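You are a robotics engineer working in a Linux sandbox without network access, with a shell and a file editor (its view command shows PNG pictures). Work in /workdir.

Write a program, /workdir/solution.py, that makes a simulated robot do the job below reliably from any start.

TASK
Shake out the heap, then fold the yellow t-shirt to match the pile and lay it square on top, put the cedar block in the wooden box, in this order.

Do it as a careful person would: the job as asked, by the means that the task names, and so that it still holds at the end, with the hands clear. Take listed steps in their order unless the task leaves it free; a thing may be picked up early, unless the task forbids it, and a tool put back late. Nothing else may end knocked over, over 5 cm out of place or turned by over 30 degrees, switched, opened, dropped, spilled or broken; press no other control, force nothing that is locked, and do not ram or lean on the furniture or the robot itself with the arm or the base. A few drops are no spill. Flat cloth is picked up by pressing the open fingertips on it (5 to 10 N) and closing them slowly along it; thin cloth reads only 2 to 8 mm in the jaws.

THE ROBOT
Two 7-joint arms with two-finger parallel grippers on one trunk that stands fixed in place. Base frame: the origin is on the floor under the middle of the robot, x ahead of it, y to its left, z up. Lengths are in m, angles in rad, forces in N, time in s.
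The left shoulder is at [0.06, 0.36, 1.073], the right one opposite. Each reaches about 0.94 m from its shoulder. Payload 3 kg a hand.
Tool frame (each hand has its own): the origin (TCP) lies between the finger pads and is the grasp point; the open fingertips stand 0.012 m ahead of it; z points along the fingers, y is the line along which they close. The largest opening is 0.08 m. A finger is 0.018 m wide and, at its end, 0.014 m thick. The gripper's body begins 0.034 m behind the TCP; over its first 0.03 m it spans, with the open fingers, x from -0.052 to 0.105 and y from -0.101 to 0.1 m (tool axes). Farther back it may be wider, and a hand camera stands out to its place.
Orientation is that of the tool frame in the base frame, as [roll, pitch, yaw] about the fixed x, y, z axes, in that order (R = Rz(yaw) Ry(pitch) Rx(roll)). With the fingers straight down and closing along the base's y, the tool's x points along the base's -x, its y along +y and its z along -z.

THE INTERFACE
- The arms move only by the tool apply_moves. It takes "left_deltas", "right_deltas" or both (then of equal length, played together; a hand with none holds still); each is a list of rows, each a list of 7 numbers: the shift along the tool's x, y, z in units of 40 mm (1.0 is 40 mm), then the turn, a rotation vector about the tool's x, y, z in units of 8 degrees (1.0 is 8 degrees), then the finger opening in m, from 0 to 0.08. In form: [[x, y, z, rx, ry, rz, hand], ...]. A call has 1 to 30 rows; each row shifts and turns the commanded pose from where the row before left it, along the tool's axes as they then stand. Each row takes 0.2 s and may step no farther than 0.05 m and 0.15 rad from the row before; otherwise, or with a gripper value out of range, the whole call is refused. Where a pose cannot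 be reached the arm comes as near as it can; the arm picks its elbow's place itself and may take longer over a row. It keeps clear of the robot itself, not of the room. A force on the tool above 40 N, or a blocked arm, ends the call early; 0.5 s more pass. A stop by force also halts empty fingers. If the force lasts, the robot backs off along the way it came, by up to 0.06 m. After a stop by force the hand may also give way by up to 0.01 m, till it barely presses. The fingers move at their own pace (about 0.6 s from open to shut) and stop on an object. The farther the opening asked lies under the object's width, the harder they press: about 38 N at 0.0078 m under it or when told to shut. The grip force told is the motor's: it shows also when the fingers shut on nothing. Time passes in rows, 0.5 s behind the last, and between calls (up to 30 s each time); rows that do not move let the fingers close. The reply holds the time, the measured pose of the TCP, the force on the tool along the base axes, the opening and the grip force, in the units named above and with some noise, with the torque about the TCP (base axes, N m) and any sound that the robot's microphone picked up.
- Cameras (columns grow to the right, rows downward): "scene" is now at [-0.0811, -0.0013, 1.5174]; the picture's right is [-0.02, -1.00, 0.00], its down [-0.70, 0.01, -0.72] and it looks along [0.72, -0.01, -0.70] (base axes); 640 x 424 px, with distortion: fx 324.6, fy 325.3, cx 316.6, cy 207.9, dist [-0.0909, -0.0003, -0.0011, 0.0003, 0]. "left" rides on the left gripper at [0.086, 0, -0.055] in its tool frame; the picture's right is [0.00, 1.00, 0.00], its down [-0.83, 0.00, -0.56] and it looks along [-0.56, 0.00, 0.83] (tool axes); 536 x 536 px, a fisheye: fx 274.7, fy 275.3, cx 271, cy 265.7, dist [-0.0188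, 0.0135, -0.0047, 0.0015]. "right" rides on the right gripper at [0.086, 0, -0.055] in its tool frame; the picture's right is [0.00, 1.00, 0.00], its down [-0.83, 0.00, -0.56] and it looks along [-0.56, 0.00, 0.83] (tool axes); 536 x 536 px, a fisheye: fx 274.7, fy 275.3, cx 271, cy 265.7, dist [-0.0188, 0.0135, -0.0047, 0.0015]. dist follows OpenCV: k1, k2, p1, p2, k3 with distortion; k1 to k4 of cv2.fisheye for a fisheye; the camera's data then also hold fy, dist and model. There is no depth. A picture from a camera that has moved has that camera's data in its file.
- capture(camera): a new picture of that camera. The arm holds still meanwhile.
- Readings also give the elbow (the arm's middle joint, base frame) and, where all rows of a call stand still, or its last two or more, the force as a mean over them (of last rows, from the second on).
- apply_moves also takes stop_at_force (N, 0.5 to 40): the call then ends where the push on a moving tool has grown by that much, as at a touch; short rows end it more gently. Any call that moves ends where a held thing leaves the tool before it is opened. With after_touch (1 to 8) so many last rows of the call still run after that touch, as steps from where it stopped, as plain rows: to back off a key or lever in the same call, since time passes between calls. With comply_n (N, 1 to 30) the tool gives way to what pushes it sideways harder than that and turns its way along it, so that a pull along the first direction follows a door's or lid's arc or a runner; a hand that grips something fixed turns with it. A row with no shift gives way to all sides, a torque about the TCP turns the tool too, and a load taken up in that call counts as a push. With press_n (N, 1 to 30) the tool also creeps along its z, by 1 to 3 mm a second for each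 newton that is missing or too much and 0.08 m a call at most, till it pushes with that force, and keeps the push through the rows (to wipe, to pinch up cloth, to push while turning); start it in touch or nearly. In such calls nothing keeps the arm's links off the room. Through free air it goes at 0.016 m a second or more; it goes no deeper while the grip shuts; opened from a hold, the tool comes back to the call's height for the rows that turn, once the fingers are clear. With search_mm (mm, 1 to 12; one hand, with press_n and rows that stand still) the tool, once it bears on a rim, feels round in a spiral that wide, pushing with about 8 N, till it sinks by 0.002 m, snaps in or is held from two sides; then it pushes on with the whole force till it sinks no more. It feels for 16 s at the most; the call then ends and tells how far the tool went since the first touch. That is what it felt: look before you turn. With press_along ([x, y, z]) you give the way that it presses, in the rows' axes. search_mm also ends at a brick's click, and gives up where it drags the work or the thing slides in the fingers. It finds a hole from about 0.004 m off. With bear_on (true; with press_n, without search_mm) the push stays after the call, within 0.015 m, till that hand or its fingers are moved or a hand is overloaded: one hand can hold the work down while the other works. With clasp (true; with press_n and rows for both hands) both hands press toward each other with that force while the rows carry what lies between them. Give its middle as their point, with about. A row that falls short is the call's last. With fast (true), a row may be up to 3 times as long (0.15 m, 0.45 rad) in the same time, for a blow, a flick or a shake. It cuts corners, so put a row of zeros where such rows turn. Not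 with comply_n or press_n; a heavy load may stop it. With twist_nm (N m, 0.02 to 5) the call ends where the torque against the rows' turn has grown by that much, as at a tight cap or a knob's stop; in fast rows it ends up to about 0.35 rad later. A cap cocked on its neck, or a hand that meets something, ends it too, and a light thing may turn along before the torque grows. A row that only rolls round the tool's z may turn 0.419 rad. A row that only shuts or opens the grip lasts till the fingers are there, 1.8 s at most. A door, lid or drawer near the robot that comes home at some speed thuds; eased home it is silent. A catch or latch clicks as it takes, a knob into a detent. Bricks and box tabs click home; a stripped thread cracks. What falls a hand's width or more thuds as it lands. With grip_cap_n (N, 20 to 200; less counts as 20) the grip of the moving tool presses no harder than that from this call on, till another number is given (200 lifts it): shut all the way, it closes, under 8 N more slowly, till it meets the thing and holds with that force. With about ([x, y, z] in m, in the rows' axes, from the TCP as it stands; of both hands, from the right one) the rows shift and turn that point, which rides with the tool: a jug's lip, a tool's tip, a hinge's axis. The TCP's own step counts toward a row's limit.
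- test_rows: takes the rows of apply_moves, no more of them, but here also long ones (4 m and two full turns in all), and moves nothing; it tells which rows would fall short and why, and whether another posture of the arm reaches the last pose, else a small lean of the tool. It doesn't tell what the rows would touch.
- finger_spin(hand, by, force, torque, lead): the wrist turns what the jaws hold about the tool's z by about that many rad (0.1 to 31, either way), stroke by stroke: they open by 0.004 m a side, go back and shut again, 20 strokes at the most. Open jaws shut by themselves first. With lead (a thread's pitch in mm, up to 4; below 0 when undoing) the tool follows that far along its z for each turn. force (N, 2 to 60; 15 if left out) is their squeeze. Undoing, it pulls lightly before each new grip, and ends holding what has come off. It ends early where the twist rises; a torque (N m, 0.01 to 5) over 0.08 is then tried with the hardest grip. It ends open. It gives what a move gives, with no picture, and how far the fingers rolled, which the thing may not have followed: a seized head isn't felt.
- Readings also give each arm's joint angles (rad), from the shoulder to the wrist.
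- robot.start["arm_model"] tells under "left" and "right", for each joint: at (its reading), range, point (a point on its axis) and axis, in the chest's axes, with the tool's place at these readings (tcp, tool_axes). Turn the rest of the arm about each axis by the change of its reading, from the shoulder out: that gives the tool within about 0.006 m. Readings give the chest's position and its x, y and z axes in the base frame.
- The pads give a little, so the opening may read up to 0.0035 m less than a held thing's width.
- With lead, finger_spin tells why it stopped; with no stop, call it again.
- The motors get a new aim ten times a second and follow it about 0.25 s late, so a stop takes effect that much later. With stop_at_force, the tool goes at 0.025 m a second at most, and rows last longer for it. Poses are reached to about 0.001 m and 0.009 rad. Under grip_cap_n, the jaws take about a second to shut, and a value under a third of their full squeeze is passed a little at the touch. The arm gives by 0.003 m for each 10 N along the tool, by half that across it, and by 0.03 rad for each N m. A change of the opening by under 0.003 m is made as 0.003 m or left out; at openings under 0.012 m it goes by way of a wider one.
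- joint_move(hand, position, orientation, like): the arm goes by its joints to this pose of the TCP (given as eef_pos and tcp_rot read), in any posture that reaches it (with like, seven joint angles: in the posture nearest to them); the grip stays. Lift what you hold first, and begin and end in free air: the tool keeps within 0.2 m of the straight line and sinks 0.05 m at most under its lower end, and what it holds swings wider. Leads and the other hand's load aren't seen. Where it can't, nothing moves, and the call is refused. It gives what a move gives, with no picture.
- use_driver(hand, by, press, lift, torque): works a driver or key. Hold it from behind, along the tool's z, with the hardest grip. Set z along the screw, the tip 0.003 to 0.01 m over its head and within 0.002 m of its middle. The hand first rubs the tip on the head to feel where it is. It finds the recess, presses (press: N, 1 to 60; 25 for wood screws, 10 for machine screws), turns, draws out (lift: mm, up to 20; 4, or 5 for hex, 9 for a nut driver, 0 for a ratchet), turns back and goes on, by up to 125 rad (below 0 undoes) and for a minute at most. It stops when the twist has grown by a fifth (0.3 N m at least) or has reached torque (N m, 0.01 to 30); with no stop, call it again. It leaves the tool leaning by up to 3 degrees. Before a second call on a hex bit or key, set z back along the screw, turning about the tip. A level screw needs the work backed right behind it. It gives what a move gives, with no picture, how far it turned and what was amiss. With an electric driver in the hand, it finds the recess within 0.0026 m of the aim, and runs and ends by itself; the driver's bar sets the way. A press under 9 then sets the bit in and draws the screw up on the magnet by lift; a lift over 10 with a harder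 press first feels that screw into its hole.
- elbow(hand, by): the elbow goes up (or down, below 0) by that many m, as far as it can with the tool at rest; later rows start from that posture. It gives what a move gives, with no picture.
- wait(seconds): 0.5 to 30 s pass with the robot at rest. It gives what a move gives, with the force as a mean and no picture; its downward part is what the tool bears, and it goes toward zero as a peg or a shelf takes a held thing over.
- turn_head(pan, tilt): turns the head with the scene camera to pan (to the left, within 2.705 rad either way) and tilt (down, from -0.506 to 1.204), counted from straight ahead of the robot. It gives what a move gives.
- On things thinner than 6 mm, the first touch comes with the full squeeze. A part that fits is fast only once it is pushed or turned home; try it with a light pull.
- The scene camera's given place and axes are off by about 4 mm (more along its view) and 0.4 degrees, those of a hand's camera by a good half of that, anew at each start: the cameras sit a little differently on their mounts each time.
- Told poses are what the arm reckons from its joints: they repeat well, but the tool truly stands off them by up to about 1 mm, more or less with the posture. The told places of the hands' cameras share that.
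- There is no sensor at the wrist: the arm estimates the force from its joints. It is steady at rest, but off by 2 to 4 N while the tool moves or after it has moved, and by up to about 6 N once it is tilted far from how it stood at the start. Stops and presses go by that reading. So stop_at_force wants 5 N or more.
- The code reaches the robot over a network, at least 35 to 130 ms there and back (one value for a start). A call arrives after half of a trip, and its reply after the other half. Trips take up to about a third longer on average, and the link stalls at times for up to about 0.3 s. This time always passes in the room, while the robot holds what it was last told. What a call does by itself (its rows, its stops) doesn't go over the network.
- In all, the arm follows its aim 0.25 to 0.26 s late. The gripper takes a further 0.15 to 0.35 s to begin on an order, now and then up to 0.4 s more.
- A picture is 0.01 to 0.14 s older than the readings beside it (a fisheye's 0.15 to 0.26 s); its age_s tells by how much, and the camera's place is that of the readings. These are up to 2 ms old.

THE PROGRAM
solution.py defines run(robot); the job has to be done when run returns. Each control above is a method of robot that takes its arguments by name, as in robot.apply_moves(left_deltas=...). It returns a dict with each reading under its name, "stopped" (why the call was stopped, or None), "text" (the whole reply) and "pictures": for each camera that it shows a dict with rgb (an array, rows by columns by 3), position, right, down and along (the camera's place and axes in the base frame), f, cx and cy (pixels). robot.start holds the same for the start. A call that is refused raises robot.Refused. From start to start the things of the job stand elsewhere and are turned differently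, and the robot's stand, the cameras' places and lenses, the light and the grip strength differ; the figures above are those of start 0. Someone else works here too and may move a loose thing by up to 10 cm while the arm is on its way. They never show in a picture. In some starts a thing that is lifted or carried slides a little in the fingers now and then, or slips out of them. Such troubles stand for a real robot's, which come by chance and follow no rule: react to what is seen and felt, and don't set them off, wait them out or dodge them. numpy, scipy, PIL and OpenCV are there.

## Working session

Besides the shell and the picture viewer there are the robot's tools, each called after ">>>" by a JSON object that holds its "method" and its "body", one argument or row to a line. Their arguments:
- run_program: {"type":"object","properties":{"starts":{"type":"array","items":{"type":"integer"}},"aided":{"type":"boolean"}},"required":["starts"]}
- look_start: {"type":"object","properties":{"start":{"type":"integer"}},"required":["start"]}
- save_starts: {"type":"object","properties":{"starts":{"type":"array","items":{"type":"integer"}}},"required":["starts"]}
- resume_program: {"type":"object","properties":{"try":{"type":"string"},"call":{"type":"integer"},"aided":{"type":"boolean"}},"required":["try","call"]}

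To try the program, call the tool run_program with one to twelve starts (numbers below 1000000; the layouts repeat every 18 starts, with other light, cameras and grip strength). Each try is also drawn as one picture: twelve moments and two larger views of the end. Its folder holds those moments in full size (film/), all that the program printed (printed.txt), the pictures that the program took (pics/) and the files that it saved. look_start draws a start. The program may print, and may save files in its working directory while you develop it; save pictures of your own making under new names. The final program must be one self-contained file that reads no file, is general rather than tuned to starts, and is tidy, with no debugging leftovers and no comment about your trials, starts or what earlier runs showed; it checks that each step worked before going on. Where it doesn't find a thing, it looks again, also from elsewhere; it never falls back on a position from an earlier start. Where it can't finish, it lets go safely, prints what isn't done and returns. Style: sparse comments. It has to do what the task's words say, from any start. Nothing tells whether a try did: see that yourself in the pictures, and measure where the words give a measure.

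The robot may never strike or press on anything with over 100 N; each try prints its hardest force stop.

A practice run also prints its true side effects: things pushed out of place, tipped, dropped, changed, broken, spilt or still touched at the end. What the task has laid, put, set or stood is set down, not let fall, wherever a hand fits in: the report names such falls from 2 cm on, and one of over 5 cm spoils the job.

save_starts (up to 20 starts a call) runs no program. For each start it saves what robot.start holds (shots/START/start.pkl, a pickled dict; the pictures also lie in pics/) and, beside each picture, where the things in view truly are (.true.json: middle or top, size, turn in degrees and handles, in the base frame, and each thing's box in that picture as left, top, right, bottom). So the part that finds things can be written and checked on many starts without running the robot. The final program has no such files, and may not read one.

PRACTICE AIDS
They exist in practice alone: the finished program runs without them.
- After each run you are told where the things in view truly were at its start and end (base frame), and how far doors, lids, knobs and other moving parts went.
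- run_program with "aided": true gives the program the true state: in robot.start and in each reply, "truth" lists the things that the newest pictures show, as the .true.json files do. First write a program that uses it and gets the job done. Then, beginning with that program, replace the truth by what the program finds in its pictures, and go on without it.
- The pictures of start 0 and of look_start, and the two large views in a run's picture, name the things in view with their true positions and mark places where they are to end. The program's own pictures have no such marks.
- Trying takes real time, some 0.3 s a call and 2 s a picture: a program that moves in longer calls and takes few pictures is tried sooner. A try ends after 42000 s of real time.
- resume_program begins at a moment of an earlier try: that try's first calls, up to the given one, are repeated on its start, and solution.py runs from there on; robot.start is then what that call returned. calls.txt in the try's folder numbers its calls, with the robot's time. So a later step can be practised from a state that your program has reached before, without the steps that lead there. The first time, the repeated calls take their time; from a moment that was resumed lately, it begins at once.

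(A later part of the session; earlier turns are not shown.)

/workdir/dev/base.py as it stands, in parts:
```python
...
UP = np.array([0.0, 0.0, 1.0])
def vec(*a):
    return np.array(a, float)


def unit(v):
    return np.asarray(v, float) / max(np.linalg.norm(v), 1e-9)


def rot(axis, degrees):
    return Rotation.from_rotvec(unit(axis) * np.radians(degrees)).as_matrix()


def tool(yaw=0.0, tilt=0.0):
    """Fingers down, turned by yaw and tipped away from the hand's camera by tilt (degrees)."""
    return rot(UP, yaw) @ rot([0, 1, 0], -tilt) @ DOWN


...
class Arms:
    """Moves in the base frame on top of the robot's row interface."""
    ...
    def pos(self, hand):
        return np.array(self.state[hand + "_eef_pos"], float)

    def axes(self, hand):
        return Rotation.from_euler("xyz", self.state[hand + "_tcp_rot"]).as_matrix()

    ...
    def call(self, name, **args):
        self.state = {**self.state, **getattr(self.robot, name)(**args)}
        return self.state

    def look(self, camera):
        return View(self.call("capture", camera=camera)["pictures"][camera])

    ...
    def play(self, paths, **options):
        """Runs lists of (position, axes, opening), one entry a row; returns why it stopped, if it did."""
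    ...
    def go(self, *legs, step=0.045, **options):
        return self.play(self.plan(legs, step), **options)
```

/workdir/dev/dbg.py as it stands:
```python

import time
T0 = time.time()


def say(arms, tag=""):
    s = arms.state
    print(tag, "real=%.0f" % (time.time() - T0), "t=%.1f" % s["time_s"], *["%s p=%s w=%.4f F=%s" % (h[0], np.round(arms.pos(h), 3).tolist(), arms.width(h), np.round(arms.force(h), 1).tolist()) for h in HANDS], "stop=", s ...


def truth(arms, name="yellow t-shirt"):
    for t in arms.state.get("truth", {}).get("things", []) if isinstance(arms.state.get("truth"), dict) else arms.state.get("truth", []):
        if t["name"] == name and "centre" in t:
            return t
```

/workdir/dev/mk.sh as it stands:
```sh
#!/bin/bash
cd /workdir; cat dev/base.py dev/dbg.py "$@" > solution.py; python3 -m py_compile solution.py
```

View /workdir/pics/m.png

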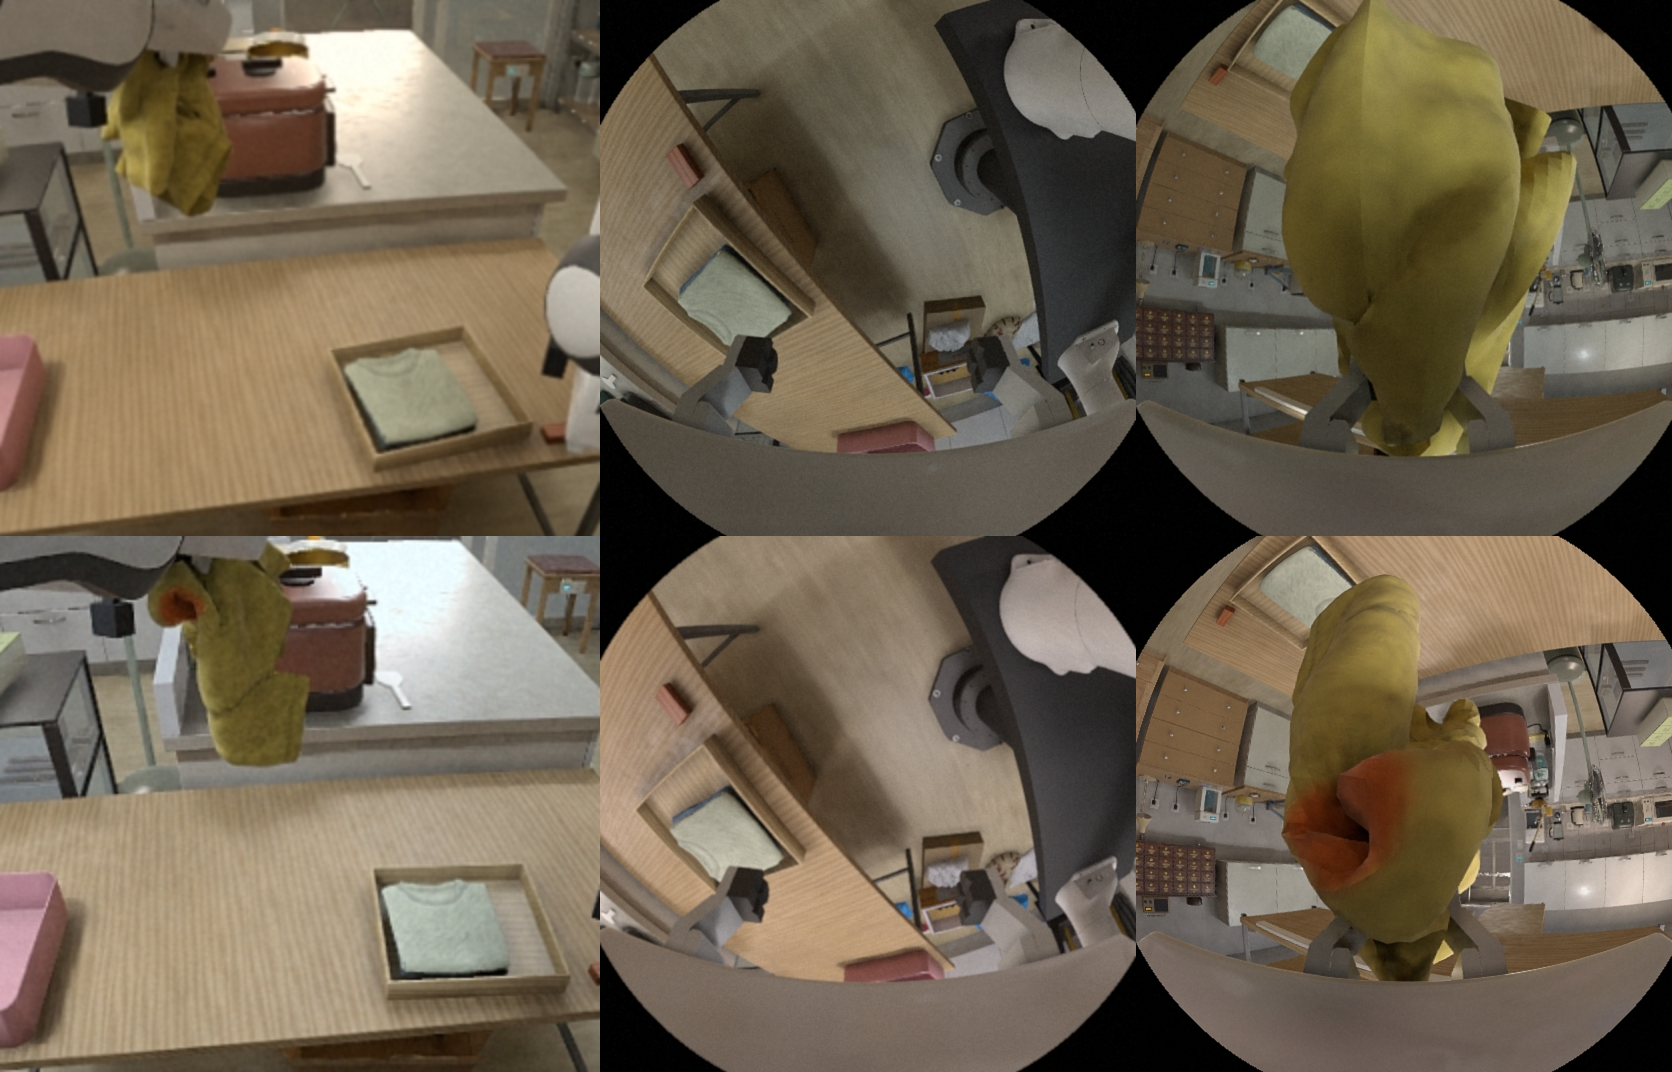

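```bash
cd /workdir && which gcc g++ cc clang tcc
cat > dev/ik.py <<'EOF'
import pickle, numpy as np
from scipy.spatial.transform import Rotation
from scipy.optimize import least_squares
M = pickle.load(open('/workdir/shots/0/start.pkl','rb'))['arm_model']
CH = np.array([0,0,1.073])
def fk(hand,q,full=False):
    m=M[hand]; R=np.eye(3); t=np.zeros(3); pts=[]
    for i in range(7):
        a=np.array(m['axis'][i]); p=np.array(m['point'][i])
        pts.append(R@p+t+CH)
        Ri=Rotation.from_rotvec(a/np.linalg.norm(a)*(q[i]-m['at'][i])).as_matrix()
        t=R@(p-Ri@p)+t; R=R@Ri
    P=R@np.array(m['tcp'])+t+CH; A=R@np.array(m['tool_axes']).T
    return (P,A,np.array(pts)) if full else (P,A)
def ik(hand,p,R,q0=None,w=0.01):
    m=M[hand]; q0=np.array(m['at'] if q0 is None else q0); rg=np.array(m['range'])
    def f(q,w):
        P,A=fk(hand,q)
        return np.r_[(P-p),0.3*Rotation.from_matrix(A@R.T).as_rotvec(),w*(q-q0)]
    r=least_squares(f,np.clip(q0,rg[:,0]+.03,rg[:,1]-.03),bounds=(rg[:,0]+.02,rg[:,1]-.02),args=(w,))
    r=least_squares(f,r.x,bounds=(rg[:,0]+.02,rg[:,1]-.02),args=(1e-4,))
    e=f(r.x,0)
    return r.x,np.linalg.norm(e[:3]),np.linalg.norm(e[3:6])/0.3
EOF
python3 - <<'EOF'
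import sys; sys.path.insert(0,'/workdir/dev')
from base import *; from ik import *
np.set_printoptions(precision=2,suppress=True)
for h,p,R in [('left',(0.42,0.05,1.38),tool(0,0)),('left',(0.42,0.05,1.38),tool(-90,0)),('left',(0.42,0.05,1.38),tool(-90,20)),('left',(0.42,0.25,1.25),tool(-90,0)),('right',(0.42,0.05,0.8),tool(90,90)),('right',(0.42,0.05,0.8),tool(60,80)),('right',(0.42,0.05,0.9),tool(75,70)),('right',(0.42,-0.2,1.25),tool(90,0)),('right',(0.93,-0.28,1.0),tool(0,80)),('right',(0.72,-0.28,0.8),tool(0,60)),('right',(0.75,-0.1,1.1),tool(90,0)),('right',(0.75,-0.1,1.1),rot([0,1,0],-45)@tool(90,0)),('left',(0.88,0.3,1.1),rot([0,1,0],-45)@tool(-90,0))]:
    q,e,er=ik(h,np.array(p),R); print(h,p,q,round(e,3),round(er,3),fk(h,q,True)[2][3])
EOF
```

```text
left (0.42, 0.05, 1.38) [ 0.33 -0.13  0.34  1.4   0.05  1.87  0.67] 0.0 0.0 [0.09 0.32 1.4 ]
left (0.42, 0.05, 1.38) [ 0.41 -0.13  0.26  1.4   0.03  1.87 -0.89] 0.0 0.0 [0.09 0.32 1.4 ]
left (0.42, 0.05, 1.38) [ 0.51 -0.3   0.06  1.67  0.31  1.58 -0.97] 0.0 0.0 [0.05 0.36 1.4 ]
left (0.42, 0.25, 1.25) [ 0.47 -0.56 -0.12  2.16 -0.07  1.55 -1.21] 0.0 0.0 [-0.02  0.41  1.38]
right (0.42, 0.05, 0.8) [ 0.27  0.74  0.24  2.27  2.    1.37 -3.08] 0.0 0.0 [ 0.32 -0.27  1.25]
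right (0.42, 0.05, 0.8) [-0.7   1.71  0.96  2.42 -0.62 -0.56 -1.34] 0.037 0.229 [ 0.34 -0.51  0.98]
right (0.42, 0.05, 0.9) [-0.66  1.41  1.26  2.6  -0.   -0.56 -1.55] 0.008 0.048 [ 0.36 -0.49  1.1 ]
right (0.42, -0.2, 1.25) [ 0.45 -0.51 -0.03  2.12 -0.01  1.53 -1.14] 0.0 0.0 [-0.01 -0.4   1.39]
right (0.93, -0.28, 1.0) [ 0.28  1.1  -0.26  1.24  0.21 -0.56  0.08] 0.0 0.0 [ 0.37 -0.29  1.15]
right (0.72, -0.28, 0.8) [ 0.82  1.03 -0.71  2.04 -0.   -0.56  0.71] 0.027 0.165 [ 0.31 -0.17  1.18]
right (0.75, -0.1, 1.1) [ 0.21  0.67  0.25  1.04 -0.16  1.45 -1.14] 0.0 0.0 [ 0.31 -0.29  1.27]
right (0.75, -0.1, 1.1) [ 0.26  0.31  0.1   1.82 -0.84  0.37 -0.54] 0.0 0.0 [ 0.23 -0.31  1.35]
left (0.88, 0.3, 1.1) [-0.16  0.58  0.27  1.49 -0.49  0.33 -1.16] 0.0 0.0 [0.3  0.38 1.29]which: no gcc in (/usr/local/sbin:/usr/local/bin:/usr/sbin:/usr/bin:/sbin:/bin)
which: no g++ in (/usr/local/sbin:/usr/local/bin:/usr/sbin:/usr/bin:/sbin:/bin)
which: no cc in (/usr/local/sbin:/usr/local/bin:/usr/sbin:/usr/bin:/sbin:/bin)
which: no clang in (/usr/local/sbin:/usr/local/bin:/usr/sbin:/usr/bin:/sbin:/bin)
which: no tcc in (/usr/local/sbin:/usr/local/bin:/usr/sbin:/usr/bin:/sbin:/bin)
```

```bash
cd /workdir && cat >> dev/dbg.py <<'EOF'


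def start_no():
    import os, re
    return int(re.search(r"start(\d+)", os.getcwd()).group(1))


def shot(arms, tag, cams=("scene",)):
    for c in cams:
        v = arms.look(c)
        cv2.imwrite("v_%s_%s.png" % (tag, c), v.rgb[:, :, ::-1])
        t = truth(arms)
        if t:
            arms.tt = t
    t = getattr(arms, "tt", None)
    if t:
        print("  #", tag, {k: t[k] for k in ("own_corners", "neck", "lies_open", "top_z") if k in t}, flush=True)
    return t
EOF
cat > dev/e2.py <<'EOF'

TZ = 0.73
SIDE = {"left": 1, "right": -1}


def pinch(A, hand, p, R, w=0.05):
    A.go({hand: (vec(p[0], p[1], TZ + 0.10), R, w)}, {hand: (vec(p[0], p[1], TZ + 0.017),), "step": 0.035})
    say(A, "pinch-down")
    q = A.pos(hand)
    A.play({hand: [(q, R, w)] * 3 + [(q, R, x) for x in np.linspace(w, 0, 5)[1:]]}, press_n=7)
    say(A, "pinch-shut")


def shake(A, hand, n=3, amp=0.12):
    p, R = A.pos(hand), A.axes(hand)
    path = []
    for i in range(n):
        path += [(p - amp * UP, R, 0.0), (p - amp * UP, R, 0.0), (p, R, 0.0), (p, R, 0.0)]
    A.play({hand: path}, fast=True)
    say(A, "shake")


def air_take(A, hand, p):
    s = SIDE[hand]
    R = tool(-75 * s, 60)
    z = R[:, 2]
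    back = unit(vec(z[0], z[1], 0))
    A.go({hand: (p - 0.14 * back, R, 0.08)}, {hand: (p + 0.005 * back,), "step": 0.04}, step=0.048)
    say(A, "air-at")
    shot(A, "airat%d" % A.state["time_s"], (hand,))
    A.go({hand: (None, None, 0.0)})
    say(A, "air-shut")


def run(robot):
    A = Arms(robot)
    n = start_no()
    t = A.tt = truth(A)
    c = vec(*t["centre"])
    oc = np.array(t["own_corners"])
    A.call("turn_head", pan=0.0, tilt=0.65)
    A.go({"right": (vec(0.36, -0.33, 1.0), tool(70, 30), 0.08), "left": (vec(c[0] - 0.05, c[1], 0.93), tool(0))})
    held = None
    if n in (9, 7):
        A.go({"left": (vec(c[0], c[1], 0.815), tool(0), 0.05)}, {"left": (None, None, 0.0)})
        say(A, "top")
    else:
        held = 2 if oc[2][0] < oc[3][0] else 3
        d = unit((c - oc[held]) * vec(1, 1, 0))
        pinch(A, "left", oc[held] + 0.018 * d, tool(np.degrees(np.arctan2(d[1], d[0])) - 90), 0.05)
    hang = vec(0.42, 0.06, 1.42)
    A.go({"left": (A.pos("left") + 0.35 * UP,)}, {"left": (hang, tool(-75, 0))}, step=0.09, fast=True)
    say(A, "up")
    shot(A, "1up")
    shake(A, "left")
    A.call("wait", seconds=0.5)
    t = shot(A, "2shaken", ("scene", "right"))
    oc = np.array(t["own_corners"])
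    print("dist", np.linalg.norm(oc - A.pos("left"), axis=1))
    if n in (3, 4):
        k = 5 - held
    elif n == 13:
        k = int(np.argmax(oc[:2, 2]))
    else:
        k = int(np.argmin(oc[:, 2]))
    print("take", k)
    p = oc[k] + 0.025 * unit(A.pos("left") - oc[k])
    span = np.linalg.norm(p - A.pos("left"))
    air_take(A, "right", p)
    mid = vec(0.45, 0.06, 1.2)
    A.go({"left": (mid + vec(0, span * 0.35, 0.12), tool(-85, 0)), "right": (mid + vec(0, -span * 0.35, -0.12), tool(85, 20))},
         {"left": (mid + vec(0, span * 0.49, 0), tool(-90, 0)), "right": (mid + vec(0, -span * 0.49, 0), tool(90, 0))})
    say(A, "spread")
    shot(A, "3spread", ("scene",))
    y = c[1] - 0.09
    h = span * 0.49
    lean = rot([0, 1, 0], -30)

    def both(x, z, L=np.eye(3), w=0.0):
        return {"left": (vec(x, y + h, z), L @ tool(-90), w), "right": (vec(x, y - h, z), L @ tool(90), w)}
    A.go(both(0.55, 1.2), both(0.82, 1.12, lean))
    say(A, "out")
    shot(A, "4out")
    A.go(both(0.78, 0.98, lean), both(0.56, 0.80))
    say(A, "laid")
    A.go(both(0.56, 0.80, w=0.05), both(0.50, 0.88, w=0.05))
    A.go({"left": (vec(0.55, 0.3, 1.15), tool(0, 20), 0.08), "right": (vec(0.4, -0.4, 1.1), tool(0, 20), 0.08)}, step=0.09, fast=True)
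    say(A, "end")
    shot(A, "5end", ("scene", "left"))
EOF
dev/mk.sh dev/e2.py
```

```text
(no output)
```

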